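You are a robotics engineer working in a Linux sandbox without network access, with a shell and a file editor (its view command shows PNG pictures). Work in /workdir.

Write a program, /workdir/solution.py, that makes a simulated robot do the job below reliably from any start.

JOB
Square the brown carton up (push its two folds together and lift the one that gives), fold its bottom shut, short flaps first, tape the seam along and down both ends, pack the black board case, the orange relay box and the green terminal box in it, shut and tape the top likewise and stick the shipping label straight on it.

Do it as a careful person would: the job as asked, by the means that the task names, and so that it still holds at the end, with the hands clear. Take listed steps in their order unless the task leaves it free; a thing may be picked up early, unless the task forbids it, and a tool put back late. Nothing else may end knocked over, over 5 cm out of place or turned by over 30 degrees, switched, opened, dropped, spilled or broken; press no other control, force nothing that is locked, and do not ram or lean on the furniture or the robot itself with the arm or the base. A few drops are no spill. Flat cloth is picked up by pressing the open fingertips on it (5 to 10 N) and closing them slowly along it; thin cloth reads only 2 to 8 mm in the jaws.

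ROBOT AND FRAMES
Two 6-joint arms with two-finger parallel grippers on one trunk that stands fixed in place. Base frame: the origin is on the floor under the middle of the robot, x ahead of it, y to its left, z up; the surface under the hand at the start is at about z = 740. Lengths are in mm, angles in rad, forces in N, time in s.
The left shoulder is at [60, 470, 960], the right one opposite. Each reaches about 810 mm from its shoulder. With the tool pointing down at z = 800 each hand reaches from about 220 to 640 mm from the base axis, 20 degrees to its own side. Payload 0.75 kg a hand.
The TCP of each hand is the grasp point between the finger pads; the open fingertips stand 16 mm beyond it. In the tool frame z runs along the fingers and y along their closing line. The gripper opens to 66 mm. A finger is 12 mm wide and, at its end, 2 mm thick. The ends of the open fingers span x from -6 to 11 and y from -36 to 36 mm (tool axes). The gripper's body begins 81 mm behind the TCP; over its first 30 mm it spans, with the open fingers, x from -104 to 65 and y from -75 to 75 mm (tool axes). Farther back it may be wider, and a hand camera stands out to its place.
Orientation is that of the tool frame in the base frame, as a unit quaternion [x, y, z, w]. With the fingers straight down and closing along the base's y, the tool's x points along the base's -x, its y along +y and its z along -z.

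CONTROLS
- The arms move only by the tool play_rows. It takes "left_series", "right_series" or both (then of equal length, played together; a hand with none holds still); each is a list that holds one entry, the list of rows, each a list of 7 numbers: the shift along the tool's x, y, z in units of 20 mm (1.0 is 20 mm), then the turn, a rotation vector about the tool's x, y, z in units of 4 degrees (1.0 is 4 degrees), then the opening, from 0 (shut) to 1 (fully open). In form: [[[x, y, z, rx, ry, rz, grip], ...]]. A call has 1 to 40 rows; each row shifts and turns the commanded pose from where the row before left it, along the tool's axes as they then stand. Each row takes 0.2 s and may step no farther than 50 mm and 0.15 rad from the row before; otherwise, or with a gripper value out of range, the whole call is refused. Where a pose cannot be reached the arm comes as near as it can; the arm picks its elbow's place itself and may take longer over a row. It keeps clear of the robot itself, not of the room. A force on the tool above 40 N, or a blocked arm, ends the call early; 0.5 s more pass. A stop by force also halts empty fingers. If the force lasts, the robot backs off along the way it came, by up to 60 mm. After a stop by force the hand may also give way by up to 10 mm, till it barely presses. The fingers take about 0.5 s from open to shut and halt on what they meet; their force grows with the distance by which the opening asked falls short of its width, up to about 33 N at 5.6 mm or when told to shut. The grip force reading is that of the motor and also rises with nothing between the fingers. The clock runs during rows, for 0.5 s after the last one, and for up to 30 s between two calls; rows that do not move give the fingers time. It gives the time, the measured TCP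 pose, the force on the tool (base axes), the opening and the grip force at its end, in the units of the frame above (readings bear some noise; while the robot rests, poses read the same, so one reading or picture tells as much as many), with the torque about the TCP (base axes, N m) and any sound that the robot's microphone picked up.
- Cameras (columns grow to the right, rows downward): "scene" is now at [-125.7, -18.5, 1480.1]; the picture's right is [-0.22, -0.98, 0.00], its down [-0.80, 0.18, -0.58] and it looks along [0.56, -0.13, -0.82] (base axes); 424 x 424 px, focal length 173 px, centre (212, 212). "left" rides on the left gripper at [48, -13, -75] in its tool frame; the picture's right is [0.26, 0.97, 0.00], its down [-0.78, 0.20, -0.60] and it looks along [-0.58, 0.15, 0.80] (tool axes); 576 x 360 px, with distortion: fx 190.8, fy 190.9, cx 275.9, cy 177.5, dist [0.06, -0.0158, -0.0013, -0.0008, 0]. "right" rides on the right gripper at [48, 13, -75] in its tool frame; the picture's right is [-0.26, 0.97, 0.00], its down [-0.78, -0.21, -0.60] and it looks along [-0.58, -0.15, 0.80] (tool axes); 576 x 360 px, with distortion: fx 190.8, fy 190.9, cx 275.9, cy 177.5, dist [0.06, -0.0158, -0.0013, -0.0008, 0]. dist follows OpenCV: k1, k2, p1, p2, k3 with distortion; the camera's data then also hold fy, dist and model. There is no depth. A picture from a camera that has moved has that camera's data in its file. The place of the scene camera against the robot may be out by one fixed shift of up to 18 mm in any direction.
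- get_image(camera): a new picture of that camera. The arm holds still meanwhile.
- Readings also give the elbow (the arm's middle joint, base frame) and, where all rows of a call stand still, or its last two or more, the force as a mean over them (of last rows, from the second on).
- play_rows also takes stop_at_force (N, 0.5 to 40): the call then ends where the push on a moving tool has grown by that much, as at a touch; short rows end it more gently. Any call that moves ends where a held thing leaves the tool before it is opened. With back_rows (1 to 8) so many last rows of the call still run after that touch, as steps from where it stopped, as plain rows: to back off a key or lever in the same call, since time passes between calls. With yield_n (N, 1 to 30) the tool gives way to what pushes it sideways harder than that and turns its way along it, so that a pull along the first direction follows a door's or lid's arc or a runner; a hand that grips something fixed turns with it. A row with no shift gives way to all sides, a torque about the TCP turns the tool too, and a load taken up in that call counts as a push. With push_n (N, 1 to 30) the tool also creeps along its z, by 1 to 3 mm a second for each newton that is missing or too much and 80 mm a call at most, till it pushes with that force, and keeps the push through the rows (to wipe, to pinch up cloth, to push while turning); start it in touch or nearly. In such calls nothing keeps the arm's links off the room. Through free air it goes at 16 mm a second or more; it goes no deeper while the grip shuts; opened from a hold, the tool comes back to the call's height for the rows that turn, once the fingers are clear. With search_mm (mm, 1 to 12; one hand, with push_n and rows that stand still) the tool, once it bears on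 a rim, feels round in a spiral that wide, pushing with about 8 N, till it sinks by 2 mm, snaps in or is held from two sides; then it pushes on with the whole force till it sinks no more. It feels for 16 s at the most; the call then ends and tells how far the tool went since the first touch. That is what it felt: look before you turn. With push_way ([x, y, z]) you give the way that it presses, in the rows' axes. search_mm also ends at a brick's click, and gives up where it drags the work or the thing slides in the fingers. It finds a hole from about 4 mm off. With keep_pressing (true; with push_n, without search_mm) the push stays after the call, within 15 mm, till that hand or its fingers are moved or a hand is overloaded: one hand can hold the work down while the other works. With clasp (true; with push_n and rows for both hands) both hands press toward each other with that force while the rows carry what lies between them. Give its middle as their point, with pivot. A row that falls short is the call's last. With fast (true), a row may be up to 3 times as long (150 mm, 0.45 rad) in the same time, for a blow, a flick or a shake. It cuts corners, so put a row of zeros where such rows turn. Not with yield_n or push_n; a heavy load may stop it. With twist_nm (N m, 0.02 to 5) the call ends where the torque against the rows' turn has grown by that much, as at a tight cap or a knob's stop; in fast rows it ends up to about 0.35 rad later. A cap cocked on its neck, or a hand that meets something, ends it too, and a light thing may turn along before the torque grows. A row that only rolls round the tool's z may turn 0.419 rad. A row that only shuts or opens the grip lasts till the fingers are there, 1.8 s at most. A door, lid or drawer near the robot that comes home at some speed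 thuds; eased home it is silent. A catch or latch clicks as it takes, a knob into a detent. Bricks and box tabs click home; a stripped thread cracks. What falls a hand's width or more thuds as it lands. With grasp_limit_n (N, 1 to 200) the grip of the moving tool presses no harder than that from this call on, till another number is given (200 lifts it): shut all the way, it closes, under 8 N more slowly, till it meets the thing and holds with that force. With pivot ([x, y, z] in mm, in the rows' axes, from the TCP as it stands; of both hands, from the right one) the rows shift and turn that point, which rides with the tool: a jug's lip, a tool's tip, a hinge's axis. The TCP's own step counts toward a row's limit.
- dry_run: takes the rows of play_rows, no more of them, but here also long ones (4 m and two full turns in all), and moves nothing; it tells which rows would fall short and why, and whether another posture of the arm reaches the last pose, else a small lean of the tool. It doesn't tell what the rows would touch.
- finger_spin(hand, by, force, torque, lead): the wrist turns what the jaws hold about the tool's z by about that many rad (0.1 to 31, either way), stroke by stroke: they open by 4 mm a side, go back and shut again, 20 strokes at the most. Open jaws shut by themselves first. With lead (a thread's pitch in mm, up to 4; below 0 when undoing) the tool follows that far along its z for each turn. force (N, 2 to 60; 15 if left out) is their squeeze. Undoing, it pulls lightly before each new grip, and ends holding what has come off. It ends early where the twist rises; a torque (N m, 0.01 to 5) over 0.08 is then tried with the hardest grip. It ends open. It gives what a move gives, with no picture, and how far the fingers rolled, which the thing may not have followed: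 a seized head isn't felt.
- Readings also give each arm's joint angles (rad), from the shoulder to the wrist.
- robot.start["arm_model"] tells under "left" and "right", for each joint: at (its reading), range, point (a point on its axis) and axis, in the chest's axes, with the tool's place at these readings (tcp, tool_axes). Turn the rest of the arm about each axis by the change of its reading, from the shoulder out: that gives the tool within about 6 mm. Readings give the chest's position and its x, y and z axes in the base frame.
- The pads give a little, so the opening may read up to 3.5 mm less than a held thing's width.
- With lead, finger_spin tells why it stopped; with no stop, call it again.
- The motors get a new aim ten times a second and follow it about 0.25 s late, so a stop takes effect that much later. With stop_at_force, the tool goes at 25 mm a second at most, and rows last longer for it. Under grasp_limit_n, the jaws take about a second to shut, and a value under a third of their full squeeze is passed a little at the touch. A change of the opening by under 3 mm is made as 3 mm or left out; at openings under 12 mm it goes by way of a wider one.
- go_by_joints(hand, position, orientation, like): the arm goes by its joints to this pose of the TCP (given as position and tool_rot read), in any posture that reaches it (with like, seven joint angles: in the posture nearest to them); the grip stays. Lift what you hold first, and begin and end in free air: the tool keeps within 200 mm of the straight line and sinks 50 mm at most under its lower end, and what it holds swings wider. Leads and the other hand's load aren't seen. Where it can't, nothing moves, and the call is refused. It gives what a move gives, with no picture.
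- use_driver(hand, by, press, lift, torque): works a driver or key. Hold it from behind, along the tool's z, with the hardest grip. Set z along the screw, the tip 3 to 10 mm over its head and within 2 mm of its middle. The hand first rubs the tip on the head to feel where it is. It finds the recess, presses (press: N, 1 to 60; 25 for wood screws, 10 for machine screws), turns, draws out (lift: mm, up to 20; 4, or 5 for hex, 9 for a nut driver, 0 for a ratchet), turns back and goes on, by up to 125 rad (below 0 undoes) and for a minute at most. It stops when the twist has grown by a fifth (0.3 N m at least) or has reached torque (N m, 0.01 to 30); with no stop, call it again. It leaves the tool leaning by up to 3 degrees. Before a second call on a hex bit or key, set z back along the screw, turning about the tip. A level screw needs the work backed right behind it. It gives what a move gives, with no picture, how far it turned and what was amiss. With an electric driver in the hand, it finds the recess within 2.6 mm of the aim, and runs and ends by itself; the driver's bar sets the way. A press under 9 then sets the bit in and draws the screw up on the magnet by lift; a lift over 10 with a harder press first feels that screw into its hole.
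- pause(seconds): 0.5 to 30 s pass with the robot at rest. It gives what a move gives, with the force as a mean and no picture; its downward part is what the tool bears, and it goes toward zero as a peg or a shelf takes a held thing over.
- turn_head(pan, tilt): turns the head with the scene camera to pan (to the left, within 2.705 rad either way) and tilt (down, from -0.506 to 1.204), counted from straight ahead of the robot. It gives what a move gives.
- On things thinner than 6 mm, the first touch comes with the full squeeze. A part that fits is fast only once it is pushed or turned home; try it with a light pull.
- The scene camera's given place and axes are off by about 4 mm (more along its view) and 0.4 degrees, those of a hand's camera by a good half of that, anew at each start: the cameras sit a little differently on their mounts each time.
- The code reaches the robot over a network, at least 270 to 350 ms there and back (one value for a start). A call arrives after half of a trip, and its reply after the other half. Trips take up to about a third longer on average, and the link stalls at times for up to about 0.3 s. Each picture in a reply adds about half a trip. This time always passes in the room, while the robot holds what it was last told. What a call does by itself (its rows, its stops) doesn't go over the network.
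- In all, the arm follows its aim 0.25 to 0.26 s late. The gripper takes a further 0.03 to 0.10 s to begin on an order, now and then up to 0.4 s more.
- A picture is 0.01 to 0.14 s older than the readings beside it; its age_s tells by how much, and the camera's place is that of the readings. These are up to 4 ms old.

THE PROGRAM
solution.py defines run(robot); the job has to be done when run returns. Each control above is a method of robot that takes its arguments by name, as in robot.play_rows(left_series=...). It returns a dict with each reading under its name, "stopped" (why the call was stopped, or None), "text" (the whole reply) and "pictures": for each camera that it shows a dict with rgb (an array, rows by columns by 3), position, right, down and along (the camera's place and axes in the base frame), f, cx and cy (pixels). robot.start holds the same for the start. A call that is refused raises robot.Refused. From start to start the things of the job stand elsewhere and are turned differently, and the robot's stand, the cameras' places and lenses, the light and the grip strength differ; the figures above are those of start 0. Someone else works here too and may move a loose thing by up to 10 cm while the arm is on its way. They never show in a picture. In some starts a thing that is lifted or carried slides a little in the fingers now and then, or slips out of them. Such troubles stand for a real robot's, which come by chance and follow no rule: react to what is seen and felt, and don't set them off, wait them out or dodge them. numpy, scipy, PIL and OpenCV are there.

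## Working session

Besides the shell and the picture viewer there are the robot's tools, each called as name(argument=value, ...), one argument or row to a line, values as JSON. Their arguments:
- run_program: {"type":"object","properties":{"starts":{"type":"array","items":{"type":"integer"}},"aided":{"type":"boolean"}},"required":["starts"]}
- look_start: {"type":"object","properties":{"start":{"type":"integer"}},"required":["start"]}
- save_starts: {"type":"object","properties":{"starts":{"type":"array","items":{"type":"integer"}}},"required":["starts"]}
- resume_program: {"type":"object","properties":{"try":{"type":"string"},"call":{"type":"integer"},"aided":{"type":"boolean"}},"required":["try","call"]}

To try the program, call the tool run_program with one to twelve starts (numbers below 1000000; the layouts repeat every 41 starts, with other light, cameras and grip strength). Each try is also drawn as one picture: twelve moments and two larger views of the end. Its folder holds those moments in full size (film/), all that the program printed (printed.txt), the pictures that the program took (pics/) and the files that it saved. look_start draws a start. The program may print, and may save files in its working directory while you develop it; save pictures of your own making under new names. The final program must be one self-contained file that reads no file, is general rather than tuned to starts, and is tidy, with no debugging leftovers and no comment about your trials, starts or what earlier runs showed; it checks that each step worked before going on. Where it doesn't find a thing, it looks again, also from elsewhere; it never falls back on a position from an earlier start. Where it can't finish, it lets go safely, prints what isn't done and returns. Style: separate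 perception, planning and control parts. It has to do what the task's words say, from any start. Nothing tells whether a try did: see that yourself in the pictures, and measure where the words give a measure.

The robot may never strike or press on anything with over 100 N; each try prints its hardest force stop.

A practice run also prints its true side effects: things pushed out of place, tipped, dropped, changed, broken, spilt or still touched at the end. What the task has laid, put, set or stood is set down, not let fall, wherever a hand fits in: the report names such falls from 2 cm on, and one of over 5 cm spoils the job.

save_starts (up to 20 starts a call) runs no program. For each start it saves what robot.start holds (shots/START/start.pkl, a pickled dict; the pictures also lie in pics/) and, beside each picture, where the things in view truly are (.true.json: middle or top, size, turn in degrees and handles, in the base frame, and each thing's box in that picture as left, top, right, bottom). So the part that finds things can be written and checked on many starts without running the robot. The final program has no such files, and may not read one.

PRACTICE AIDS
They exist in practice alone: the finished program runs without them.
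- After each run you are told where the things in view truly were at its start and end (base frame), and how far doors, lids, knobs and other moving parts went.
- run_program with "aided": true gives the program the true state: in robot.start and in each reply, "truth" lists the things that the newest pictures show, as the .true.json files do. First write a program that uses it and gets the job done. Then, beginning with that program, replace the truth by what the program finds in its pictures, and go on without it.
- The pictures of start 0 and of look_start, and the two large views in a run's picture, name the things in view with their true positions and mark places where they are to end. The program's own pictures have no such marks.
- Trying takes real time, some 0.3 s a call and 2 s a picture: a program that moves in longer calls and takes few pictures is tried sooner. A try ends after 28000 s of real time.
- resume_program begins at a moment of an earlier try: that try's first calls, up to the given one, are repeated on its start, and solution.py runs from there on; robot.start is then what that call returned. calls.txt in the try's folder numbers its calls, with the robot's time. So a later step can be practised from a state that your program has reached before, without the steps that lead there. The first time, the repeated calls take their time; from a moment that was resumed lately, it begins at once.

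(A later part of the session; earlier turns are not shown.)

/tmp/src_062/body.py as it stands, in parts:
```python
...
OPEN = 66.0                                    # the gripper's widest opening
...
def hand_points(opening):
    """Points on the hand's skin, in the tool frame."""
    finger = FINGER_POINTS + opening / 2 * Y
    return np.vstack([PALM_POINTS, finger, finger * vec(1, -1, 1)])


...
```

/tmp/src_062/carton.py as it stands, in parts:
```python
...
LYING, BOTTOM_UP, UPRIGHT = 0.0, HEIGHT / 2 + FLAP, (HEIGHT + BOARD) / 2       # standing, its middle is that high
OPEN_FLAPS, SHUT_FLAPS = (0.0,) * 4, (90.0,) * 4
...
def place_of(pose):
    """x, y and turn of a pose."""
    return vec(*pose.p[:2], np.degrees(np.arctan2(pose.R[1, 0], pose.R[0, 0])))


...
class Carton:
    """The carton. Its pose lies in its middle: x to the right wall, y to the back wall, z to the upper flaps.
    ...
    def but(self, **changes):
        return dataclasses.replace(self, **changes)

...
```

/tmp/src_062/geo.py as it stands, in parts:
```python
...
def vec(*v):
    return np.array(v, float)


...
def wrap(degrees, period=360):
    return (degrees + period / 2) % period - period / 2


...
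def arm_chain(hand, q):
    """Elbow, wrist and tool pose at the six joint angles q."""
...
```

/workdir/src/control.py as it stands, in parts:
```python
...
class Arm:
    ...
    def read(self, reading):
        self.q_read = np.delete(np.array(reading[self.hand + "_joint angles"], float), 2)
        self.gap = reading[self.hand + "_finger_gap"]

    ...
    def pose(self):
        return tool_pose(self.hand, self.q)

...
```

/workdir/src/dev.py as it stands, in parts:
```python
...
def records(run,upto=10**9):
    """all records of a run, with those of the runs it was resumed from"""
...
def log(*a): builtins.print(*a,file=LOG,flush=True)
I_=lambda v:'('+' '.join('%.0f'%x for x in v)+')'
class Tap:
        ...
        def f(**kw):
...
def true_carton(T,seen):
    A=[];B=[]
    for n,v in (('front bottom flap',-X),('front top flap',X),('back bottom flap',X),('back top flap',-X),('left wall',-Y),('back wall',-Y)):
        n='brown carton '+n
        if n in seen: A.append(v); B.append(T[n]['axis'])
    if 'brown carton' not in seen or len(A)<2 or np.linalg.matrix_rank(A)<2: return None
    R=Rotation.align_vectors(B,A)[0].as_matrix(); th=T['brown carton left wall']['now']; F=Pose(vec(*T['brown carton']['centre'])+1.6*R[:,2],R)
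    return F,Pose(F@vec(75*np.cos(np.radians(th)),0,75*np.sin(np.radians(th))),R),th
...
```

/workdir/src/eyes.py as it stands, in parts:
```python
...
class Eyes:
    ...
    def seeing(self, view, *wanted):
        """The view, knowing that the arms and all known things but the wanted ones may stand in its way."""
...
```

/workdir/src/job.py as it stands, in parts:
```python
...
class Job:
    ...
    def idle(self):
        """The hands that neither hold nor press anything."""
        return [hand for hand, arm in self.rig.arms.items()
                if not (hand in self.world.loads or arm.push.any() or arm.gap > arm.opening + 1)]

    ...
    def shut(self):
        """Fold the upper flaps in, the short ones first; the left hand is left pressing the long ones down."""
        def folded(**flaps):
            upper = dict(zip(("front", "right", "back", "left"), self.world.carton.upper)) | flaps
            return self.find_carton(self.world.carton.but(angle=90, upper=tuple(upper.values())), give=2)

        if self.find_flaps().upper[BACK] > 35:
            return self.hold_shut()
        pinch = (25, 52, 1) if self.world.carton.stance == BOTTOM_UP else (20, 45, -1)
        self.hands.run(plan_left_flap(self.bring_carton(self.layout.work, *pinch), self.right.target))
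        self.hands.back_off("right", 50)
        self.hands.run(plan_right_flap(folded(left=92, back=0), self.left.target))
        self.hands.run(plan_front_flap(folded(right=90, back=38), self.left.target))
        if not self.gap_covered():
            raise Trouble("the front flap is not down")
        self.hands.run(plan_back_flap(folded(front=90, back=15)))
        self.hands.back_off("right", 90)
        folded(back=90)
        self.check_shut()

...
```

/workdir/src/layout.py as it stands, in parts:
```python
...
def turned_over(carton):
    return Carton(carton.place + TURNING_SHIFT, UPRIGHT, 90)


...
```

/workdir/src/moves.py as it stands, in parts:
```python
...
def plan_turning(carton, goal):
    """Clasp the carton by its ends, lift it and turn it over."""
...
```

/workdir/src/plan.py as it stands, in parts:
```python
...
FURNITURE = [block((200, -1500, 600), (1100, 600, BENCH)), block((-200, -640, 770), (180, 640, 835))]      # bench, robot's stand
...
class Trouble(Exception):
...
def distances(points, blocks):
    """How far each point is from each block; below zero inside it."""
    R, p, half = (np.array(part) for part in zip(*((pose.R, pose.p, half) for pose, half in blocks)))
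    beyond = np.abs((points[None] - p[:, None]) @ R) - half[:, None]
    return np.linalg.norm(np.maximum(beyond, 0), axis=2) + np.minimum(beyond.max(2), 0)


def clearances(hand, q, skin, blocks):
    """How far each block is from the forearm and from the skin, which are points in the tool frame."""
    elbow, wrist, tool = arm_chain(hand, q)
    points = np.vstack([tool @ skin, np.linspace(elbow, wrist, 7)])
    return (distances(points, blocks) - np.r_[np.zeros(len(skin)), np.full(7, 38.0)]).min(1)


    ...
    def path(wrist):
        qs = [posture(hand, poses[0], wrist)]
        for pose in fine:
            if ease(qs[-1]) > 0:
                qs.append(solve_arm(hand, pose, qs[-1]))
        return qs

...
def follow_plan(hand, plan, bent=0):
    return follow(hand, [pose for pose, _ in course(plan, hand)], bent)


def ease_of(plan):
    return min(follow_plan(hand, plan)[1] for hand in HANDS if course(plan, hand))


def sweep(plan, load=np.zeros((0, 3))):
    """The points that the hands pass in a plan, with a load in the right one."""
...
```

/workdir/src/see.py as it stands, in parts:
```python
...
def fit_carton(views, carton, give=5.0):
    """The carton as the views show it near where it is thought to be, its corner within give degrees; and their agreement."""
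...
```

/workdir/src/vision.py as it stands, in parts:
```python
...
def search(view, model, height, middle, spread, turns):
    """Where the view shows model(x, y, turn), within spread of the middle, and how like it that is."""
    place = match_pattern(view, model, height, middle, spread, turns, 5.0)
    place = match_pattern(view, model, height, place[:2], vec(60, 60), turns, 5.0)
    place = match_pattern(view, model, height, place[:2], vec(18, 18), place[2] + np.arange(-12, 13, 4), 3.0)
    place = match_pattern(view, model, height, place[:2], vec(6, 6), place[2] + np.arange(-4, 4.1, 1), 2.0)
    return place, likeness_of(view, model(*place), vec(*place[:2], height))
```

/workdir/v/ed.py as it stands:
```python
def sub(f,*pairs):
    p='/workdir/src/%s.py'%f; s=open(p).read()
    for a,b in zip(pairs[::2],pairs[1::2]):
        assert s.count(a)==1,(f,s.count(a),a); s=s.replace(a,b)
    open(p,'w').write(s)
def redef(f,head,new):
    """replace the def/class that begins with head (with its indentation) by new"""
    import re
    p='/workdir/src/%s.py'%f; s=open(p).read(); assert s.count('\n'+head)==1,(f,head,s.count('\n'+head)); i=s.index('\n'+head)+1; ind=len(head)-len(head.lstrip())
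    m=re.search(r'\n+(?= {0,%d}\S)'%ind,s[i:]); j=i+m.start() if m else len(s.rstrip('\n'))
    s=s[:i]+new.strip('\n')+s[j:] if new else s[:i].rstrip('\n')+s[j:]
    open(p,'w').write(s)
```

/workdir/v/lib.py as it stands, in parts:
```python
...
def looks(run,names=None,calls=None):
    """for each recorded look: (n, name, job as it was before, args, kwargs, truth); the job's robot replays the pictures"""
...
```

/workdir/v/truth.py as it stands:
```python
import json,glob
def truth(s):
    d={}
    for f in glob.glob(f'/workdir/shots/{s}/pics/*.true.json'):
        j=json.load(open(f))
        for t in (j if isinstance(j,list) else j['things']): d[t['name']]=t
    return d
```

View /workdir/v/a.png

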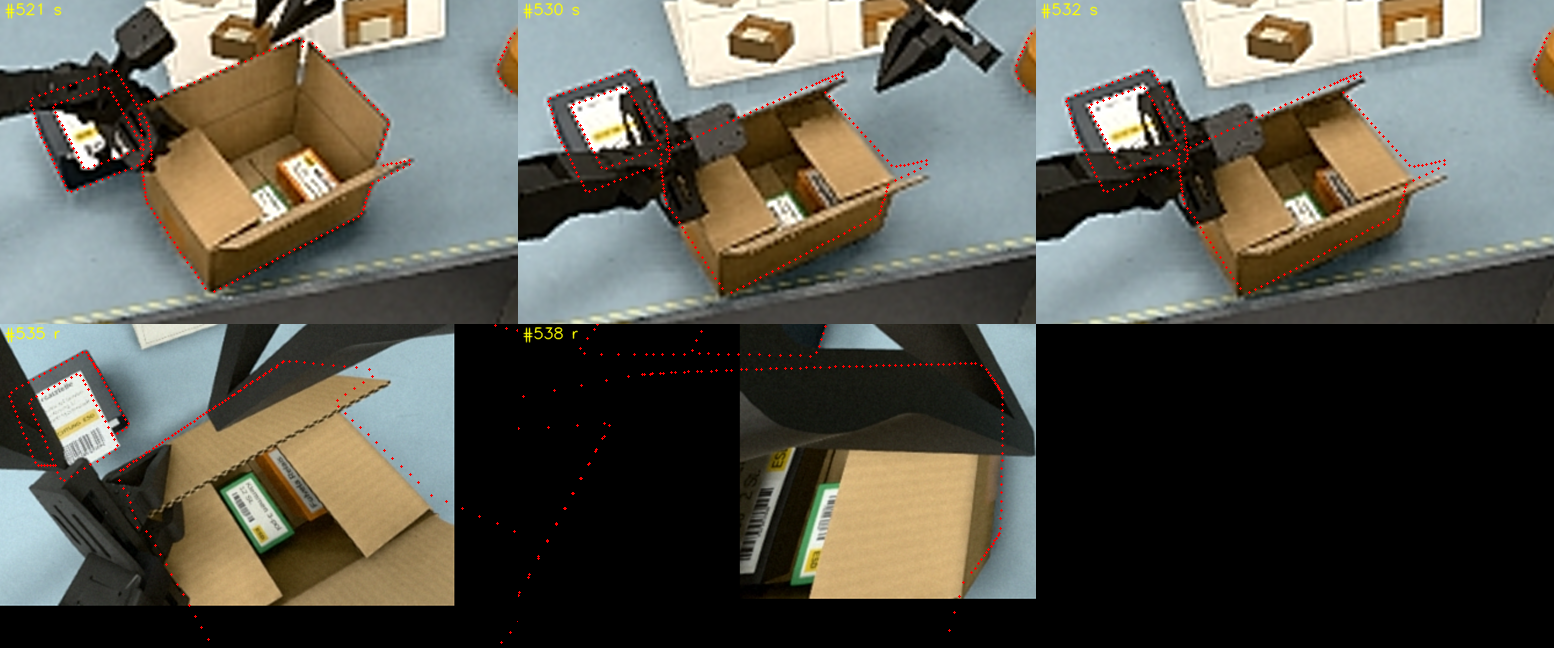

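```bash
cd /workdir && grep -h "^\*.* carton " runs/06[5-8]_*/log.txt runs/06[0-4]_*/log.txt 2>/dev/null | python3 -c "
import sys,re
rows=[]
for l in sys.stdin:
    m=re.search(r'err\((\S+) (\S+) (\S+) (\S+)\) a(\d+)( NO)? f([\d.]+)',l)
    if m: rows.append((float(m[7]),bool(m[6]),l.strip()))
import collections
print(len(rows),collections.Counter(int(r[0]*20)/20 for r in rows).most_common())
for r in sorted(rows):
    if 0.4<r[0]<0.66: print(r[2][:130])
" | head -70; sed -n 120,170p src/dev.py | cut -c1-240
```

```text
83 [(0.0, 21), (0.5, 13), (0.55, 12), (0.35, 12), (0.45, 6), (0.4, 5), (0.05, 4), (0.25, 3), (0.1, 2), (0.3, 2), (0.15, 2), (0.2, 1)]
*268 carton bu (387 -173 -70) a90 (90 90 15 92) err(-50 -19 1 -18) a90 NO f0.42 s0.32 f0.37
*263 carton bu (353 -184 -69) a88 (90 90 90 90) err(2 -2 0 0) a87 NO f0.44 s0.47 f0.46
*419 carton bu (356 -190 -68) a88 (90 90 90 90) err(1 -1 0 0) a88 NO f0.44 s0.47 f0.46
*420 carton bu (356 -190 -68) a88 (90 90 90 90) err(1 -1 0 0) a88 NO f0.44 s0.47 f0.46
*262 carton bu (353 -184 -69) a88 (90 90 90 90) err(2 -2 0 0) a87 NO f0.45 s0.47 f0.46
*797 carton up (345 -132 -46) a92 (90 90 90 90) err(-2 -5 -0 -2) a90 NO f0.45 s0.39 f0.45
*526 carton up (387 -175 -64) a90 (2 90 38 92) err(17 1 -0 3) a90 NO f0.47 s0.25 f0.06
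*535 carton up (354 -190 -71) a90 (-35 90 38 92) err(12 -4 -0 5) a89 NO f0.48 s0.17 f0.03
*697 carton up (339 -135 -48) a93 (90 90 90 90) err(-5 -3 -0 -1) a89 NO f0.48 s0.24 f0.07
*685 carton up (339 -135 -48) a93 (90 90 90 90) err(-5 -3 -0 -1) a89 NO f0.49 s0.24 f0.13
*477 carton bu (359 -196 -68) a88 (90 90 90 90) err(3 -1 0 -0) a87 NO f0.51 s0.38 f0.53
*478 carton bu (359 -196 -68) a88 (90 90 90 90) err(3 -1 0 -0) a87 NO f0.52 s0.38 f0.53
*625 carton up (365 -119 -54) a90 (90 90 90 92) err(2 -3 -0 1) a90 NO f0.52 s0.22 f0.12
*623 carton up (365 -119 -54) a90 (90 90 90 92) err(2 -3 -0 1) a90 NO f0.53 s0.28 f0.12
*776 carton up (345 -132 -46) a92 (90 90 90 90) err(-2 -6 -0 -2) a90 NO f0.53 s0.29 f0.38
*521 carton up (387 -175 -64) a90 (2 90 38 92) err(17 1 -0 3) a90 NO f0.54 s0.40 f0.30
*523 carton up (387 -175 -64) a90 (2 90 38 92) err(17 1 -0 3) a90 NO f0.54 s0.40 f0.31
*530 carton up (354 -190 -71) a90 (-35 90 38 92) err(12 -4 -0 5) a89 NO f0.54 s0.37 f0.27
*532 carton up (354 -190 -71) a90 (-35 90 38 92) err(12 -4 -0 5) a89 NO f0.54 s0.36 f0.22
*578 carton up (381 -170 -65) a90 (0 90 38 92) err(6 -3 -0 1) a90 NO f0.54 s0.42 f0.34
*729 carton up (345 -132 -47) a93 (90 90 90 90) err(-2 -7 -0 -2) a89 NO f0.54 s0.31 f0.25
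*752 carton up (345 -132 -47) a93 (90 90 90 90) err(-2 -6 -0 -2) a89 NO f0.54 s0.25 f0.06
*788 carton up (345 -132 -46) a92 (90 90 90 90) err(-2 -5 -0 -2) a90 NO f0.54 s0.39 f0.53
*576 carton up (381 -170 -65) a90 (0 90 38 92) err(6 -3 -0 1) a90 NO f0.55 s0.43 f0.33
*675 carton up (339 -135 -48) a93 (90 90 90 90) err(-5 -3 -0 -2) a89 NO f0.55 s0.30 f0.26
*741 carton up (345 -132 -47) a93 (90 90 90 90) err(-2 -6 -0 -2) a89 NO f0.55 s0.25 f0.24
*317 carton bu (355 -190 -68) a87 (90 90 90 90) err(3 -2 0 0) a87 NO f0.56 s0.37 f0.56
*584 carton up (327 -231 -43) a91 (90 90 90 90) err(-18 -20 -0 0) a89 NO f0.56 s0.38 f0.54
*581 carton up (381 -170 -65) a90 (0 90 38 92) err(6 -3 -0 1) a90 NO f0.57 s0.27 f0.05
*594 carton up (327 -231 -43) a91 (90 90 90 90) err(-18 -21 -0 0) a89 NO f0.57 s0.38 f0.54
*629 carton up (380 -168 -65) a90 (49 90 38 92) err(8 -3 -0 0) a90 NO f0.57 s0.37 f0.37
*682 carton up (381 -170 -65) a90 (-1 90 38 92) err(5 -2 -1 1) a90 NO f0.57 s0.43 f0.32
*684 carton up (381 -170 -65) a90 (-1 90 38 92) err(5 -2 -1 1) a90 NO f0.57 s0.42 f0.31
*318 carton bu (355 -190 -68) a87 (90 90 90 90) err(3 -2 0 0) a87 NO f0.58 s0.37 f0.58
*627 carton up (380 -168 -65) a90 (49 90 38 92) err(8 -3 -1 0) a90 NO f0.58 s0.38 f0.37
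    def scored(name):
        g=globals()[name]; g=getattr(g,'plain',g)
        def w(*a,**k): r=g(*a,**k); scores.append('%s%.2f'%(name[0],r[1])); return r
        w.plain=g; globals()[name]=w
    for name in ('search','fit_carton','fit_thing','fit_gun_grip'): scored(name)
    def watch(name):
        g=getattr(eyes,name)
        def w(*a,**k):
            n0=tap.n; before=snapshot(job,False); t0=time.process_time(); scores.clear(); r=g(*a,**k)
            tap.put('eye',tap.n,name,n0,dumps(([x.camera if isinstance(x,View) else None if name=='calibrate' else x for x in a],k)),before,snapshot(job,False),bool(a) and isinstance(a[0],View))
            log('*%d %s'%(tap.n,name),told(name,a,r),'' if r is True or r is None or isinstance(r,Pose) else 'NO' if r is False or r is np.False_ else '' if r is np.True_ else np.round(r,2) if np.ndim(r)==0 and not isinstance(r,Carton) else
        setattr(eyes,name,w)
    for name in vars(Eyes):
        if name not in('seeing','views') and not name.startswith('_'): watch(name)
    def say(*a): log('!',*a)
    globals()['print']=say; job.T,job.S=(lambda:T),(lambda:S)
    return S
def dev_run(robot,run=None,step=0,call=None,stop=None,tap=None):
    """run from the beginning of a step of an earlier try, replaying up to call"""
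    global LOG
    LOG=open('log.txt','w') if robot else None
    state=None
    if run:
        old={}
        for r in records(run,call if call is not None else 10**9):
            if r[0]=='start': start=r[2]
            if r[0]=='step' and r[2]==step: n,state=r[1],r[3]; old={}; 
            if r[0]=='call' and state and (call is not None or robot is None): old[r[1]]=r[2:]
        tap=Tap(robot,start,old,n); tap.put('parent',n,run)
    else: tap=Tap(robot,robot.start); tap.put('start',0,robot.start)
    job=Job(tap); S=instrument(job,tap)
    if state: restore(job,state)
    steps=job.steps()
    def marked(i,what,f):
        first=[True]
        def w():
            if first: first.pop(); tap.put('step',tap.n,i,snapshot(job))
            log('@%d %s (#%d, %.0f s, cpu %.0f)'%(i,what,tap.n,S['t'],time.process_time()))
            if i==stop: raise SystemExit
            try: f()
            except Trouble:
                log('! at',' < '.join('%s:%d'%(x.name,x.lineno) for x in traceback.extract_tb(__import__('sys').exc_info()[2])[::-1] if x.name not in('w','call'))[:170]); raise
            if i==1: log('* layout',*(I_(getattr(job.layout,k)) for k in('flat','work','pack')))
        return what,w
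    job.steps=lambda:[marked(i,*s) for i,s in enumerate(steps)][step:]
    try: globals().get('experiment',Job.run)(job)
    except SystemExit as e: log('! exit',e)
    except Exception: log('!',traceback.format_exc()); raise
    log('@end (#%d, %.0f s, cpu %.0f)'%(tap.n,S['t'],time.process_time()))
    return job
```

```bash
cd /workdir && cat src/vision.py
```

```text
# ---------------------------------------------------------------- perception: cameras, outlines and patterns
# For each paint: its colour; the mix of channels that is high on it; the least of that inside and the most outside;
# and how bright what lies outside has to be for an edge to count.
PAINTS = {"card": ((150, 120, 80), (1, 0, -1.2), 10, 2, 60), "orange": ((190, 105, 30), (1, 0, -1), 40, 20, 45),
          "green": ((35, 125, 60), (-1, 2, -1), 45, 45, 45), "blue": ((30, 80, 140), (0, -2, 2), 36, 38, 0),
          "tape": ((190, 115, 35), (1, 0, -1), 50, 80, 0),
          "black": ((30, 32, 36), (-0.3, -0.4, -0.3), -100, -55, 0), "white": ((225, 225, 215), (0.3, 0.3, 0.4), 130, 200, 0),
          "print": ((235, 237, 230),), "hub": ((50, 95, 150),), "steel": ((90, 95, 100),), "roller": ((90, 60, 25),),
          "bench": ((132, 153, 164),)}
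CORNERS = np.array(list(itertools.product((-1, 1), repeat=3)))
OPPONENTS = np.array([(0.25, 0.25, 0.25), (0.8, 0, -0.8), (-0.5, 1, -0.5)], np.float32).T


class View:
    """A picture and the camera that took it; hidden are blocks that may stand in its way."""

    def __init__(self, picture, mount=Pose(), arm=None, gain=np.ones(3)):
        self.rgb = cv2.GaussianBlur(np.minimum(picture["rgb"] * gain, 255 * gain.min()).astype(np.float32), (0, 0), 0.7)
        self.focal = vec(picture["f"], picture.get("fy", picture["f"]))
        self.centre = vec(picture["cx"], picture["cy"])
        self.dist = np.array(picture.get("dist", np.zeros(5)), float)
        self.given = Pose(picture["position"], axes(picture["along"], x=np.array(picture["right"], float)))
        self.camera, self.pose, self.hidden = "scene", self.given @ mount, []
        if arm is not None:
            self.camera, self.q_read = arm.hand, arm.q_read
            self.on_tool = tool_pose(arm.hand, arm.q_read).inv() @ self.given
            self.pose = self.calibrated(arm.zero, mount)

    def coarse(self):
        """The view at half its size, in which the soft edges of what is near the lens are sharp."""
        view = copy.copy(self)
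        view.rgb, view.focal, view.centre = cv2.pyrDown(self.rgb), self.focal / 2, self.centre / 2
        return view

    def calibrated(self, zero, mount):
        if self.camera == "scene":
            return self.given @ mount
        return tool_pose(self.camera, self.q_read + zero) @ self.on_tool @ mount

    def project(self, points, pose=None):
        pose = pose or self.pose
        c = (points - pose.p) @ pose.R
        depth = np.maximum(c[..., 2], 1e-3)
        x, y = c[..., 0] / depth, c[..., 1] / depth
        k1, k2, p1, p2, k3 = self.dist
        r2 = np.minimum(x * x + y * y, 4.2)
        gain = 1 + r2 * (k1 + r2 * (k2 + r2 * k3))
        bent = np.stack([x * gain + 2 * p1 * x * y + p2 * (r2 + 2 * x * x),
                         y * gain + p1 * (r2 + 2 * y * y) + 2 * p2 * x * y], -1)
        return np.clip(self.centre + self.focal * bent, -1e4, 1e4)

    def sample(self, uv):
        """The colours at rows of pixels; black outside the picture."""
        uv = uv.astype(np.float32)
        return cv2.remap(self.rgb, uv[..., 0], uv[..., 1], cv2.INTER_LINEAR)

    def colours(self, points, darkest=35):
        """The colours at these points, and which of them can be seen; what is too dark is taken for a part of the robot."""
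        rgb = self.sample(self.project(points)[None])[0]
        return rgb, (rgb.max(1) > darkest) & ~self.hides(points)

    def hides(self, points):
        return rays_hit(self.hidden, self.pose.p, points.reshape(-1, 3), 1).reshape(points.shape[:-1])

    def from_above(self, height, low, high, scale):
        """The picture as a map of the bench, right for what lies at that height; and each cell's place."""
        x, y = np.meshgrid(np.arange(low[0], high[0], scale), np.arange(low[1], high[1], scale), indexing="ij")
        places = np.stack([x, y, np.full_like(x, height)], -1)
        return self.sample(self.project(places)), places


def rays_hit(blocks, eye, points, limit=np.inf):
    """Whether the rays from the eye through the points meet a block (pose, half size); limit 1 is at the point."""
    hit = np.zeros(len(points), bool)
    for pose, half in blocks:
        origin, way = (eye - pose.p) @ pose.R, (points - eye) @ pose.R
        way[np.abs(way) < 1e-9] = 1e-9
        a, b = (-half - 1e-3 - origin) / way, (half + 1e-3 - origin) / way
        enter, leave = np.maximum.reduce(list(np.minimum(a, b).T)), np.minimum.reduce(list(np.maximum(a, b).T))
        hit |= (enter < leave) & (enter < limit) & (leave > 0)
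    return hit


class Outline:
    """Points on the outline of the blocks of one paint as an eye sees it, each tied to its block."""

    def __init__(self, painted, paint, eye, hidden, spacing):
        self.paint, blocks, found = paint, painted[paint], [np.zeros((0, 14))]
        for index, (pose, half) in enumerate(blocks):
            origin = (eye - pose.p) @ pose.R
            for a, side_b, side_c in itertools.product(range(3), (-1, 1), (-1, 1)):
                b, c = (a + 1) % 3, (a + 2) % 3
                sees_b, sees_c = side_b * origin[b] > half[b], side_c * origin[c] > half[c]
                if half[a] < spacing / 2 or sees_b == sees_c:
                    continue
                count = int(2 * half[a] / spacing)
                local = np.zeros((count, 3))
                local[:, a] = half[a] * ((2 * np.arange(count) + 1) / count - 1)
                local[:, b], local[:, c] = side_b * half[b], side_c * half[c]
                out = np.cross(np.eye(3)[a], local - origin)
                out *= (np.sign(side_b * out[:, b] + side_c * out[:, c]) / np.linalg.norm(out, axis=1))[:, None]
                shown = c if sees_b else b
                rim = 2 * half[shown] * np.abs(out[:, shown]) * (half[shown] < 2)
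                found.append(np.column_stack([np.full(count, index), local, pose @ local, out @ pose.R.T,
                                              np.tile(pose.R[:, a], (count, 1)), rim]))
        found = np.vstack(found)
        points, out = found[:, 4:7], found[:, 7:10]
        distance = np.linalg.norm(points - eye, axis=1)[:, None]
        before = hidden + [item for other in painted if other != paint for item in painted[other]]
        found = found[~(rays_hit(blocks, eye, points + 0.3 * out) | rays_hit(blocks, eye, points + 0.02 * distance * out)
                        | rays_hit(before, eye, points, 0.97))]
        self.index, self.local, self.points = found[:, 0].astype(int), found[:, 1:4], found[:, 4:7]
        self.out, self.along = found[:, 7:10], found[:, 10:13]
        self.rim = found[:, 13]                # how broad a board's cut edge shows beside the point

    def moved(self, painted):
        blocks = painted[self.paint]
        R, p = np.array([pose.R for pose, _ in blocks]), np.array([pose.p for pose, _ in blocks])
        return np.einsum("nij,nj->ni", R[self.index], self.local) + p[self.index]


def find_edges(view, pose, outline, reach):
    """Near each outline point, the place where its paint ends: pixels, normals, which were found and which in view."""
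    _, mix, inside, outside, lit = PAINTS[outline.paint]
    uv = view.project(outline.points, pose)
    tangent = view.project(outline.points + 0.5 * outline.along, pose) - uv
    normal = tangent[:, ::-1] * vec(-1, 1) / (np.linalg.norm(tangent, axis=1)[:, None] + 1e-9)
    normal *= np.sign(((view.project(outline.points + 0.5 * outline.out, pose) - uv) * normal).sum(1))[:, None]
    steps = np.arange(-reach - 3, reach + 3.01, 0.5)
    line = uv[:, None] + normal[:, None] * steps[None, :, None]
    rgb = view.sample(line)
    framed = ((line > 1) & (line < vec(*view.rgb.shape[1::-1]) - 2)).all(2)
    ink, value = np.where(framed, rgb @ vec(*mix), np.nan), rgb.mean(2)
    fall = np.nan_to_num(ink[:, :-4] - ink[:, 4:], nan=-1)
    fall[:, :4] = fall[:, -4:] = -1
    n, i = np.arange(len(uv)), np.clip(fall.argmax(1), 1, fall.shape[1] - 4)
    before, peak, after = fall[n, i - 1], fall[n, i], fall[n, i + 1]
    offset = steps[i + 2] + 0.25 * (before - after) / np.minimum(before - 2 * peak + after, -1e-6)
    inner, outer = np.maximum(i - 3, 0), i + 7
    in_view = framed[:, len(steps) // 2] & ((outline.points - pose.p) @ pose.R[:, 2] > 20)
    found = (in_view & (peak > 12) & (before > 0) & (after > 0) & (ink[n, inner] > inside) & (ink[n, outer] < outside)
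             & (value[n, outer] >= lit))
    return uv + normal * offset[:, None], normal, found, in_view


def fit_outline(views, model, guess, spread, reaches=(12, 8, 5, 3), cameras=None, spacing=6.0):
    """Fit model(parameters) -> painted blocks to the edges in the views; spread is how far each may be off the guess.

    Gives the parameters and, for each view, how many outline points agree and how many are in view."""
    cameras = cameras or (lambda _: [view.pose for view in views])
    guess, spread, x = np.array(guess, float), np.array(spread, float), np.zeros(len(guess))
    for reach in reaches:
        painted, matches = model(guess + x * spread), []
        for number, (view, pose) in enumerate(zip(views, cameras(guess + x * spread))):
            for paint in (paint for paint in painted if len(PAINTS[paint]) > 1):
                outline = Outline(painted, paint, pose.p, view.hidden, spacing)
                if len(outline.points):
                    pixels = reach if view.camera != "scene" else max(2, reach / 3)
                    uv, normal, found, in_view = find_edges(view, pose, outline, pixels)
                    per_mm = view.focal[0] / np.linalg.norm(outline.points - pose.p, axis=1)
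                    matches.append((number, outline, uv, normal, found / (1 + 2 * per_mm * outline.rim), in_view, per_mm))

        def misses(x):
            painted, poses = model(guess + x * spread), cameras(guess + x * spread)
            return [((views[number].project(outline.moved(painted), poses[number]) - uv) * normal).sum(1) * weight
                    for number, outline, uv, normal, weight, *_ in matches] + [np.zeros(1)]

        scale = reach / 6
        for _ in range(3):
            miss = np.concatenate(misses(x))
            slopes = np.column_stack([np.concatenate(misses(x + 1e-3 * e)) - miss for e in np.eye(len(x))]) / 1e-3
            trust = 1 / (1 + (miss / scale) ** 2) / (1 + scale) ** 2
            information = slopes.T @ (trust[:, None] * slopes) + np.eye(len(x))
            x = x - np.linalg.solve(information, slopes.T @ (trust * miss) + x)
    counts = np.zeros((len(views), 2), int)
    for miss, (number, *_, weight, in_view, per_mm) in zip(misses(x), matches):
        counts[number] += ((np.abs(miss) < np.maximum(1.5, 2.2 * per_mm) * weight) & (weight > 0)).sum(), in_view.sum()
    return guess + x * spread, counts


def draw_pattern(painted, eye, centre, scale):
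    """The blocks as a map at the centre's height shows them to the eye, on a strip of bench; and where that is drawn."""
    spots = []
    for paint, blocks in painted.items():
        for light, shown in ((1 if paint == "card" else 0.62, CORNERS), (1, CORNERS[1::2])):
            for pose, half in blocks:
                rays = pose @ (shown * half) - eye
                spots.append(((eye + rays * (centre[2] - eye[2]) / rays[:, 2:] - centre)[:, :2], light * vec(*PAINTS[paint][0])))
    half = (np.abs(np.vstack([spot for spot, _ in spots])).max(0) / scale).astype(int) + 5
    canvas = np.zeros((*(3 * (2 * half + 1)), 4), np.float32)
    canvas[..., :3] = PAINTS["bench"][0]
    for spot, colour in spots:
        cells = np.round(16 * (3 * (spot / scale + half) + 1))[:, ::-1].astype(np.int32)
        cv2.fillConvexPoly(canvas, cv2.convexHull(cells), (*colour, 1), shift=4)
    canvas = cv2.GaussianBlur(cv2.resize(canvas, None, fx=1 / 3, fy=1 / 3, interpolation=cv2.INTER_AREA), (0, 0), 4 / scale)
    return canvas[..., :3] @ OPPONENTS, cv2.dilate(np.float32(canvas[..., 3] > 0.3), np.ones((7, 7))), half


def match_pattern(view, model, height, middle, spread, turns, scale):
    """The place, within spread of the middle, and the turn at which model(x, y, turn) is likest to the view."""
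    patterns = [draw_pattern(model(*middle, turn), view.pose.p, vec(*middle, height), scale) for turn in turns]
    border = np.max([half for *_, half in patterns], axis=0)
    cells = border + np.ceil(spread / scale).astype(int)
    image, places = view.from_above(height, middle - scale * cells, middle + scale * (cells + 0.5), scale)
    image[view.hides(places) | (image.max(2) == 0)] = PAINTS["bench"][0]
    image = image @ OPPONENTS
    best = (None, -1.0)
    for turn, (pattern, mask, half) in zip(turns, patterns):
        (top, left), (bottom, right) = border - half, image.shape[:2] - border + half
        likeness = cv2.matchTemplate(image[top:bottom, left:right], pattern, cv2.TM_CCOEFF_NORMED, mask=mask)
        likeness[~(np.abs(likeness) <= 1)] = 0
        _, peak, _, (column, row) = cv2.minMaxLoc(likeness)
        if peak > best[1]:
            best = (np.r_[middle + scale * (vec(row, column) - cells + border), turn], peak)
    return best[0]


def likeness_of(view, painted, centre):
    """How like the blocks are to what the view shows of their place (1 at the most); less if much of it is hidden."""
    pattern, mask, half = draw_pattern(painted, view.pose.p, centre, 2.0)
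    image, places = view.from_above(centre[2], centre[:2] - 2 * half, centre[:2] + 2 * half + 1, 2.0)
    shown = (mask > 0) & ~view.hides(places) & (image.max(2) > 0)
    image = cv2.GaussianBlur(image, (0, 0), 1.0)
    if not shown.any():
        return 0.0
    a, b = ((part[shown] - part[shown].mean(0)).ravel() for part in (pattern, image @ OPPONENTS))
    return 2 * a @ b / (a @ a + b @ b + 1) * min(1, shown.sum() / mask.sum() / 0.6)


def search(view, model, height, middle, spread, turns):
    """Where the view shows model(x, y, turn), within spread of the middle, and how like it that is."""
    place = match_pattern(view, model, height, middle, spread, turns, 5.0)
    place = match_pattern(view, model, height, place[:2], vec(60, 60), turns, 5.0)
    place = match_pattern(view, model, height, place[:2], vec(18, 18), place[2] + np.arange(-12, 13, 4), 3.0)
    place = match_pattern(view, model, height, place[:2], vec(6, 6), place[2] + np.arange(-4, 4.1, 1), 2.0)
    return place, likeness_of(view, model(*place), vec(*place[:2], height))
```

```bash
cd /workdir && cat > v/weak.py <<'E'
import sys,re; sys.path.insert(0,'/workdir/v')
from lib import *
for d in sorted(glob.glob('/workdir/runs/06[0-8]_*')):
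    try: L=open(d+'/log.txt').read()
    except FileNotFoundError: continue
    ns=[int(m[1]) for m in re.finditer(r'^\*(\d+) carton .* f(0\.[3-5]\d|0\.6[0-2]) s',L,re.M)]
    if not ns: continue
    T={}
    for n,name,job,a,k,tr in looks(os.path.basename(d),['carton'],ns):
        if a[0].camera!='scene': continue
        v=job.eyes.seeing(a[0],Carton); g=a[1][0]; give=a[2] if len(a)>2 else 5
        c,ag=fit_carton([v],g,give); t=true_carton(tr,set(tr))
        if not t: continue
        F,B,th=t; e=lambda c:I_(np.r_[(c.pose.p-B.p)[:2],wrap(c.place[2]-place_of(B)[2])])
        print(os.path.basename(d),n,'%.2f'%ag,'guess',e(g),'fit',e(c),'a%.0f/%.0f'%(c.angle,th),I_(c.upper),'idle',job.idle(),flush=True)
E
timeout 550 python3 v/weak.py 2>&1 | tail -70
```

```text
062_start1 163 0.73 guess (1 2 -0) fit (-0 -6 -0) a87/88 (0 0 0 -0) idle ['left', 'right']
065_start3 230 0.73 guess (3 -1 0) fit (3 -1 0) a88/87 (90 90 90 90) idle []
065_start3 262 0.82 guess (2 -2 0) fit (2 -2 0) a87/87 (90 90 90 90) idle []
065_start3 263 0.82 guess (2 -2 0) fit (2 -2 0) a87/87 (90 90 90 90) idle []
065_start3 317 0.73 guess (3 -2 0) fit (3 -2 -0) a87/87 (90 90 90 90) idle []
065_start3 318 0.73 guess (3 -2 0) fit (3 -2 -0) a87/87 (90 90 90 90) idle []
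065_start3 386 0.72 guess (2 -1 -0) fit (3 -1 -0) a88/88 (90 90 90 90) idle []
065_start3 419 0.81 guess (1 -1 0) fit (1 -2 0) a87/88 (90 90 90 90) idle []
065_start3 420 0.81 guess (1 -1 0) fit (1 -2 0) a87/88 (90 90 90 90) idle []
065_start3 459 0.82 guess (0 4 -0) fit (2 -2 -0) a87/87 (90 90 90 90) idle []
065_start3 477 0.75 guess (3 -1 -0) fit (3 -1 -0) a88/87 (90 90 90 90) idle []
065_start3 478 0.74 guess (3 -1 -0) fit (3 -1 -0) a88/87 (90 90 90 90) idle []
066_start10 577 0.37 guess (23 30 -15) fit (12 11 -12) a91/88 (90 90 90 92) idle ['right']
066_start10 644 0.37 guess (24 34 -17) fit (8 10 -16) a91/89 (90 90 90 92) idle ['right']
066_start10 705 0.30 guess (36 30 -16) fit (26 16 -17) a91/89 (90 90 90 92) idle ['right']
066_start11 521 0.54 guess (17 1 3) fit (7 -0 1) a91/90 (2 90 38 92) idle ['right']
066_start11 523 0.54 guess (17 1 3) fit (7 -1 1) a91/90 (2 90 38 92) idle ['right']
066_start11 576 0.55 guess (6 -3 1) fit (5 -1 1) a91/90 (0 90 38 92) idle ['right']
066_start11 578 0.54 guess (6 -3 1) fit (5 -1 1) a91/90 (0 90 38 92) idle ['right']
066_start11 627 0.58 guess (8 -3 0) fit (5 -1 0) a91/90 (50 90 38 92) idle ['right']
066_start11 629 0.57 guess (8 -3 0) fit (5 -1 0) a91/90 (50 90 38 92) idle ['right']
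066_start11 682 0.57 guess (5 -2 1) fit (6 -2 1) a91/90 (-1 90 38 92) idle ['right']
066_start11 684 0.57 guess (5 -2 1) fit (5 -2 1) a91/90 (-1 90 38 92) idle ['right']
066_start12 644 0.39 guess (18 31 -18) fit (16 11 -18) a91/88 (90 90 90 92) idle ['right']
066_start12 715 0.37 guess (16 31 -19) fit (8 11 -19) a91/88 (90 90 90 92) idle ['right']
066_start12 717 0.37 guess (16 31 -19) fit (8 10 -19) a91/88 (90 90 90 92) idle ['right']
066_start12 780 0.35 guess (13 -52 -13) fit (6 -7 -10) a91/88 (90 90 15 92) idle ['left']
066_start12 871 0.36 guess (12 34 -18) fit (17 13 -15) a91/88 (90 90 90 92) idle ['right']
066_start15 630 0.39 guess (12 -45 -16) fit (-1 -9 -11) a92/88 (90 90 15 92) idle ['left']
066_start16 776 0.53 guess (-2 -6 -2) fit (-3 -6 -2) a92/90 (90 90 90 90) idle []
066_start16 788 0.54 guess (-2 -5 -2) fit (-2 -6 -2) a92/90 (90 90 90 90) idle []
066_start16 797 0.45 guess (-2 -5 -2) fit (-2 -5 -2) a92/90 (90 90 90 90) idle []
066_start16 864 0.37 guess (-0 -2 -1) fit (0 -3 -1) a90/90 (90 90 90 90) idle []
066_start16 889 0.35 guess (-0 -3 -1) fit (0 -4 -1) a90/90 (90 90 90 90) idle []
066_start16 916 0.35 guess (-0 -3 -1) fit (0 -4 -1) a90/90 (90 90 90 90) idle []
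066_start4 532 0.61 guess (15 2 3) fit (5 3 1) a91/89 (1 90 38 92) idle ['right']
066_start4 551 0.51 guess (28 36 -18) fit (29 25 -10) a92/89 (90 90 90 92) idle ['right']
066_start4 574 0.59 guess (-17 -21 -0) fit (-17 -21 -0) a91/89 (90 90 90 90) idle []
066_start4 584 0.56 guess (-18 -20 0) fit (-17 -20 -0) a91/89 (90 90 90 90) idle []
066_start4 594 0.57 guess (-18 -21 0) fit (-17 -21 0) a91/89 (90 90 90 90) idle []
066_start6 576 0.30 guess (11 -56 -5) fit (25 -48 -1) a90/89 (90 90 7 92) idle ['left']
066_start6 675 0.55 guess (-5 -3 -2) fit (-5 -3 -2) a93/89 (90 90 90 90) idle []
066_start6 685 0.49 guess (-5 -3 -1) fit (-5 -2 -2) a93/89 (90 90 90 90) idle []
066_start6 697 0.48 guess (-5 -3 -1) fit (-5 -3 -2) a93/89 (90 90 90 90) idle []
066_start7 539 0.38 guess (9 -3 -10) fit (-2 -3 -4) a92/89 (90 90 15 92) idle ['left']
066_start7 623 0.53 guess (2 -3 1) fit (3 -2 0) a90/90 (90 90 90 92) idle ['right']
066_start7 625 0.52 guess (2 -3 1) fit (3 -2 0) a90/90 (90 90 90 92) idle ['right']
066_start7 729 0.54 guess (-2 -7 -2) fit (-1 -6 -3) a93/89 (90 90 90 90) idle []
066_start7 741 0.55 guess (-2 -6 -2) fit (-3 -7 -2) a93/89 (90 90 90 90) idle []
066_start7 752 0.54 guess (-2 -6 -2) fit (-2 -6 -2) a93/89 (90 90 90 90) idle []
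066_start9 266 0.38 guess (-50 -18 -18) fit (-27 0 -16) a91/90 (90 90 11 92) idle ['left']
066_start9 268 0.42 guess (-50 -19 -18) fit (-27 0 -17) a91/90 (90 90 10 92) idle ['left']
068_start2 536 0.62 guess (14 2 5) fit (3 3 2) a91/90 (-35 90 38 92) idle ['right']
068_start3 530 0.54 guess (12 -4 5) fit (5 -0 3) a90/89 (-37 90 38 92) idle ['right']
068_start3 532 0.54 guess (12 -4 5) fit (5 -0 3) a90/89 (-37 90 38 92) idle ['right']
068_start3 582 0.60 guess (3 -3 1) fit (4 -2 1) a91/89 (-36 90 38 92) idle ['right']
```

```bash
cd /workdir && cat > v/weak2.py <<'E'
import sys,re; sys.path.insert(0,'/workdir/v')
from lib import *
for d in sorted(glob.glob('/workdir/runs/068_*')):
    L=open(d+'/log.txt').read()
    ns=[int(m[1]) for m in re.finditer(r'^\*(\d+) carton .*\(-?\d+ 90 3\d 92\)',L,re.M)]
    for n,name,job,a,k,tr in looks(os.path.basename(d),['carton'],ns):
        if a[0].camera!='scene': continue
        v=job.eyes.seeing(a[0],Carton); g=a[1][0]; t=true_carton(tr,set(tr))
        if not t: continue
        F,B,th=t; e=lambda c:I_(np.r_[(c.pose.p-B.p)[:2],wrap(c.place[2]-place_of(B)[2])])
        o=''
        for r,b in ((90,38),(79,35),(74,35)):
            c,ag=fit_carton([v],g.but(upper=(g.upper[0],r,b,92)),2); o+=' | %.2f %s %s'%(ag,e(c),I_(c.upper[1:3]))
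        tt=[('%.0f'%tr[k]['now']) for k in tr if 'flap' in k and ('top' if g.stance==UPRIGHT else 'bottom') in k]
        print(os.path.basename(d)[9:],n,e(g),o,tt,flush=True)
E
timeout 550 python3 v/weak2.py 2>&1 | tail -40
```

```text
0 172 (13 -6 2)  | 0.82 (-0 3 1) (90 37) | 0.84 (-0 3 1) (79 36) | 0.84 (-0 3 1) (74 36) ['34', '87', '92', '-1']
1 189 (8 -9 -0)  | 0.86 (-1 -5 -1) (90 34) | 0.87 (-1 -6 -1) (79 34) | 0.87 (-1 -6 -1) (75 34) ['84', '34', '93', '-1']
1 550 (13 -4 2)  | 0.81 (0 -5 0) (90 38) | 0.81 (0 -5 -0) (79 35) | 0.81 (0 -5 -0) (75 35) ['85', '34', '86', '-32']
12 190 (5 -3 2)  | 0.87 (-3 1 1) (90 35) | 0.88 (-4 1 1) (79 34) | 0.88 (-4 1 1) (74 34) ['34', '86', '93', '-0']
12 547 (7 2 3)  | 0.66 (-3 2 1) (90 34) | 0.71 (-3 1 1) (79 33) | 0.71 (-3 1 1) (74 33) ['32', '86', '83', '-32']
13 180 (12 -5 3)  | 0.85 (0 -0 0) (90 35) | 0.87 (0 -0 0) (79 35) | 0.87 (0 -0 0) (74 35) ['33', '90', '94', '-1']
13 557 (12 1 3)  | 0.64 (1 1 1) (90 38) | 0.68 (0 1 0) (79 35) | 0.67 (0 1 0) (75 35) ['34', '87', '83', '-34']
14 220 (5 -7 1)  | 0.84 (-2 -10 -1) (90 36) | 0.84 (-3 -10 -1) (79 35) | 0.84 (-3 -10 -1) (75 35) ['83', '35', '96', '-1']
14 562 (8 -6 2)  | 0.75 (-3 -8 0) (90 38) | 0.78 (-3 -9 -0) (79 36) | 0.79 (-3 -9 -0) (75 36) ['86', '35', '86', '-35']
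17 195 (8 4 2)  | 0.89 (-2 4 1) (90 35) | 0.90 (-2 4 1) (79 34) | 0.90 (-2 4 1) (74 34) ['86', '33', '92', '-2']
17 528 (11 3 4)  | 0.64 (1 4 1) (90 38) | 0.69 (-1 4 1) (79 34) | 0.68 (-0 4 1) (74 34) ['33', '87', '83', '-33']
2 173 (11 -3 2)  | 0.83 (1 2 1) (90 35) | 0.83 (1 2 1) (79 34) | 0.83 (1 2 1) (74 34) ['34', '86', '94', '-1']
2 536 (14 2 5)  | 0.62 (3 3 2) (90 38) | 0.68 (2 3 1) (79 34) | 0.69 (2 3 1) (74 34) ['32', '85', '84', '-32']
3 160 (8 -1 3)  | 0.82 (0 -1 1) (90 35) | 0.84 (0 -2 1) (79 34) | 0.83 (0 -1 1) (74 34) ['33', '86', '91', '-1']
3 530 (12 -4 5)  | 0.54 (5 -0 3) (90 38) | 0.65 (1 -2 2) (79 34) | 0.65 (1 -2 2) (73 34) ['33', '87', '83']
3 532 (12 -4 5)  | 0.54 (5 -0 3) (90 38) | 0.64 (1 -2 1) (79 33) | 0.64 (1 -2 2) (73 34) ['33', '87', '83', '-34']
3 582 (3 -3 1)  | 0.60 (4 -2 1) (90 38) | 0.66 (1 -3 1) (79 35) | 0.66 (1 -3 1) (74 35) ['35', '89', '84', '-33']
9 236 (7 -3 0)  | 0.84 (-2 0 0) (90 36) | 0.84 (-2 0 0) (79 35) | 0.84 (-2 0 0) (74 35) ['34', '86', '97', '-1']
9 724 (12 -0 4)  | 0.74 (-0 1 1) (90 38) | 0.78 (-1 1 1) (79 35) | 0.78 (-1 1 1) (75 35) ['33', '87', '84']
```

```bash
cd /workdir && python3 - <<'E'
import sys; sys.path.insert(0,'/workdir/v')
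from ed import *
sub('src/job.py','folded(right=90, back=38)','folded(right=80, back=34)','folded(front=90, back=15)','folded(front=90, right=90, back=15)')
E
cat > /tmp/t.py <<'E'
import sys,re; sys.path.insert(0,'/workdir/v')
from lib import *
for d in sorted(glob.glob('/workdir/runs/06[68]_*')):
    L=open(d+'/log.txt').read()
    m=re.search(r'@6 .*?\n(.*?)@7',L,re.S)
    if not m: continue
    c=re.findall(r'carton bu \((\S+) (\S+) (\S+)\)',m[1])
    if not c: continue
    p=vec(*map(float,c[-1])); C=Carton(p,BOTTOM_UP,90,SHUT_FLAPS); o=''
    for sh in (vec(0,-50,0),vec(15,-50,0),vec(10,-40,-5)):
        pl=plan_turning(C,Carton(C.place+sh,UPRIGHT,90)); o+=' | %.0f %.2f'%(distances(sweep(pl),FURNITURE[1:]).min(),ease_of(pl))
    print(os.path.basename(d),I_(p),re.search(r'layout.*',L)[0] if 'layout' in L else '',o,'body' in m[1])
E
python3 /tmp/t.py; grep -h "near " runs/068_start3/log.txt; grep -h "thing label" runs/068_start3/log.txt | head -2
```

```text
066_start0 (423 -170 -66) layout (435 -190 -72) (425 -170 -65) (435 -255 -110)  | 53 0.11 | 65 0.07 | 65 0.16 False
066_start10 (380 -173 -65) layout (405 -130 -72) (385 -170 -65) (385 -255 -110)  | 5 0.21 | 20 0.17 | 27 0.24 False
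066_start11 (379 -175 -64) layout (405 -170 -72) (385 -170 -65) (385 -255 -110)  | 3 0.20 | 13 0.16 | 24 0.23 False
066_start12 (384 -187 -67) layout (405 -190 -68) (385 -180 -65) (385 -255 -110)  | 20 0.21 | 35 0.18 | 36 0.25 False
066_start15 (382 -176 -66) layout (405 -150 -72) (385 -170 -65) (385 -255 -110)  | 13 0.21 | 28 0.18 | 31 0.24 False
066_start16 (387 -169 -64) layout (405 -150 -72) (385 -170 -65) (385 -255 -110)  | 7 0.18 | 21 0.14 | 28 0.21 False
066_start4 (378 -177 -66) layout (405 -190 -68) (385 -170 -65) (385 -255 -110)  | 9 0.22 | 24 0.19 | 29 0.25 False
066_start6 (387 -177 -65) layout (405 -150 -72) (385 -170 -65) (385 -255 -110)  | 12 0.19 | 27 0.15 | 31 0.22 False
066_start7 (378 -176 -66) layout (405 -130 -72) (385 -170 -65) (385 -255 -110)  | 9 0.22 | 24 0.19 | 29 0.25 False
068_start1 (377 -174 -65) layout (405 -190 -68) (385 -180 -65) (385 -255 -110)  | 3 0.21 | 17 0.18 | 26 0.24 False
068_start12 (379 -176 -66) layout (405 -190 -68) (385 -180 -65) (385 -255 -110)  | 10 0.22 | 25 0.19 | 30 0.25 False
068_start13 (394 -181 -68) layout (405 -190 -68) (395 -190 -65) (385 -255 -110)  | 36 0.21 | 49 0.17 | 49 0.24 False
068_start14 (373 -179 -63) layout (405 -190 -68) (385 -180 -65) (385 -255 -110)  | -7 0.20 | 3 0.16 | 15 0.23 False
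068_start17 (376 -161 -67) layout (405 -130 -72) (385 -170 -65) (385 -255 -110)  | 13 0.24 | 27 0.21 | 31 0.27 False
068_start2 (378 -166 -66) layout (405 -130 -72) (385 -170 -65) (385 -255 -110)  | 9 0.22 | 24 0.19 | 29 0.25 False
068_start3 (355 -238 -73) layout (360 -210 -68) (355 -190 -71) (365 -255 -110)  | 20 0.18 | 33 0.16 | 33 0.17 True
068_start9 (380 -168 -65) layout (405 -190 -68) (385 -170 -65) (385 -255 -110)  | 5 0.21 | 20 0.17 | 27 0.24 False
*50 bench near 250 left 180 leaflet (729 -350 802)  
*44 thing label(490 -5 15)  s0.36 s0.88 f1.00 
*718 thing label(491 -5 15)  s0.88 f1.00 Traceback (most recent call last):
  File "<stdin>", line 3, in <module>
  File "/workdir/v/ed.py", line 2, in sub
    p='/workdir/src/%s.py'%f; s=open(p).read()
                                ~~~~^^^
FileNotFoundError: [Errno 2] No such file or directory: '/workdir/src/src/job.py.py'
```

```bash
cd /workdir && python3 - <<'E'
import sys; sys.path.insert(0,'/workdir/v')
from ed import *
sub('job','folded(right=90, back=38)','folded(right=80, back=34)','folded(front=90, back=15)','folded(front=90, right=90, back=15)')
E
cat > /tmp/t.py <<'E'
import sys,re; sys.path.insert(0,'/workdir/v')
from lib import *
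for d in sorted(glob.glob('/workdir/runs/068_*')):
    L=open(d+'/log.txt').read()
    m=re.search(r'@6 .*?\n(.*?)@7',L,re.S)
    if not m: continue
    c=re.findall(r'carton bu \((\S+) (\S+) (\S+)\)',m[1])
    if not c: continue
    p=vec(*map(float,c[1])); C=Carton(p,BOTTOM_UP,90,SHUT_FLAPS); o=''
    pl=plan_turning(C,turned_over(C)); path,room=follow_plan('left',pl)
    cl=[clearances('left',q,hand_points(OPEN),FURNITURE[1:]).min() for q in path]; i=int(np.argmin(cl))
    e,w,t=arm_chain('left',path[i])
    print(os.path.basename(d),I_(p),'%.0f %.0f'%(distances(sweep(pl),FURNITURE[1:]).min(),cl[i]),i,len(path),I_(e),I_(w),I_(t.p),I_(np.degrees(path[i])))
for r in records('068_3'):
    if r[0]=='call' and r[1] in (342,343,344): print({k:np.round(v,2).tolist() for k,v in r[4].items() if k in('left_elbow','left_position','left_joint angles')}, r[4]['text'][-400:] if r[1]==343 else '')
E
python3 /tmp/t.py
```

```text
068_start1 (377 -174 -65) 3 3 47 50 (154 234 1130) (212 89 873) (309 -80 828) (68 45 104 11 -46 -26)
068_start12 (379 -176 -66) 10 10 47 50 (159 235 1129) (220 90 873) (314 -81 828) (67 45 103 8 -45 -25)
068_start13 (394 -181 -68) 36 36 47 50 (173 238 1124) (246 90 873) (334 -83 828) (64 46 100 1 -44 -21)
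068_start14 (373 -179 -63) -7 -4 45 50 (153 212 1096) (211 51 849) (314 -114 804) (70 52 93 17 -43 -31)
068_start17 (376 -161 -67) 13 13 47 50 (162 241 1135) (222 107 873) (313 -65 828) (66 44 107 5 -48 -23)
068_start2 (378 -166 -66) 9 9 47 50 (159 238 1133) (219 100 873) (313 -71 828) (67 44 105 8 -47 -24)
068_start3 (349 -187 -72) 12 12 47 50 (161 237 1130) (224 94 873) (299 -86 828) (66 45 104 -1 -46 -20)
068_start9 (380 -168 -65) 5 5 47 50 (157 236 1132) (215 95 873) (312 -74 828) (68 45 105 10 -47 -26)
{'left_position': [276.1, -122.4, 848.8], 'left_joint angles': [1.13, 0.84, 0.0, 1.68, -0.4, -0.86, 0.6], 'left_elbow': [173.0, 232.0, 1116.2]} 
{'left_position': [271.5, -124.5, 826.2], 'left_joint angles': [1.18, 0.85, 0.0, 1.68, -0.23, -0.75, -0.09], 'left_elbow': [161.0, 225.0, 1114.1]} r_gap: 65.9
right_finger_force: 0.3
right_joint angles: [-0.204, 0.771, 0.0, 1.861, 1.082, 1.599, -2.698]
right_elbow: [306.9, -520.9, 1133.2]
left joints allow a turn about the tool's z of: [0.175, -2.967]
right joints allow a turn about the tool's z of: [5.76, -0.349]
chest position: [0.0, 0.0, 960.0]
chest axes: [[1.0, 0.0, 0.0], [0.0, 1.0, 0.0], [0.0, 0.0, 1.0]]
head pan, tilt: [-0.194, 0.998]
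{'left_position': [270.5, -125.3, 826.5], 'left_joint angles': [1.18, 0.85, 0.0, 1.68, -0.23, -0.75, -0.09], 'left_elbow': [160.0, 225.1, 1114.2]} 
```

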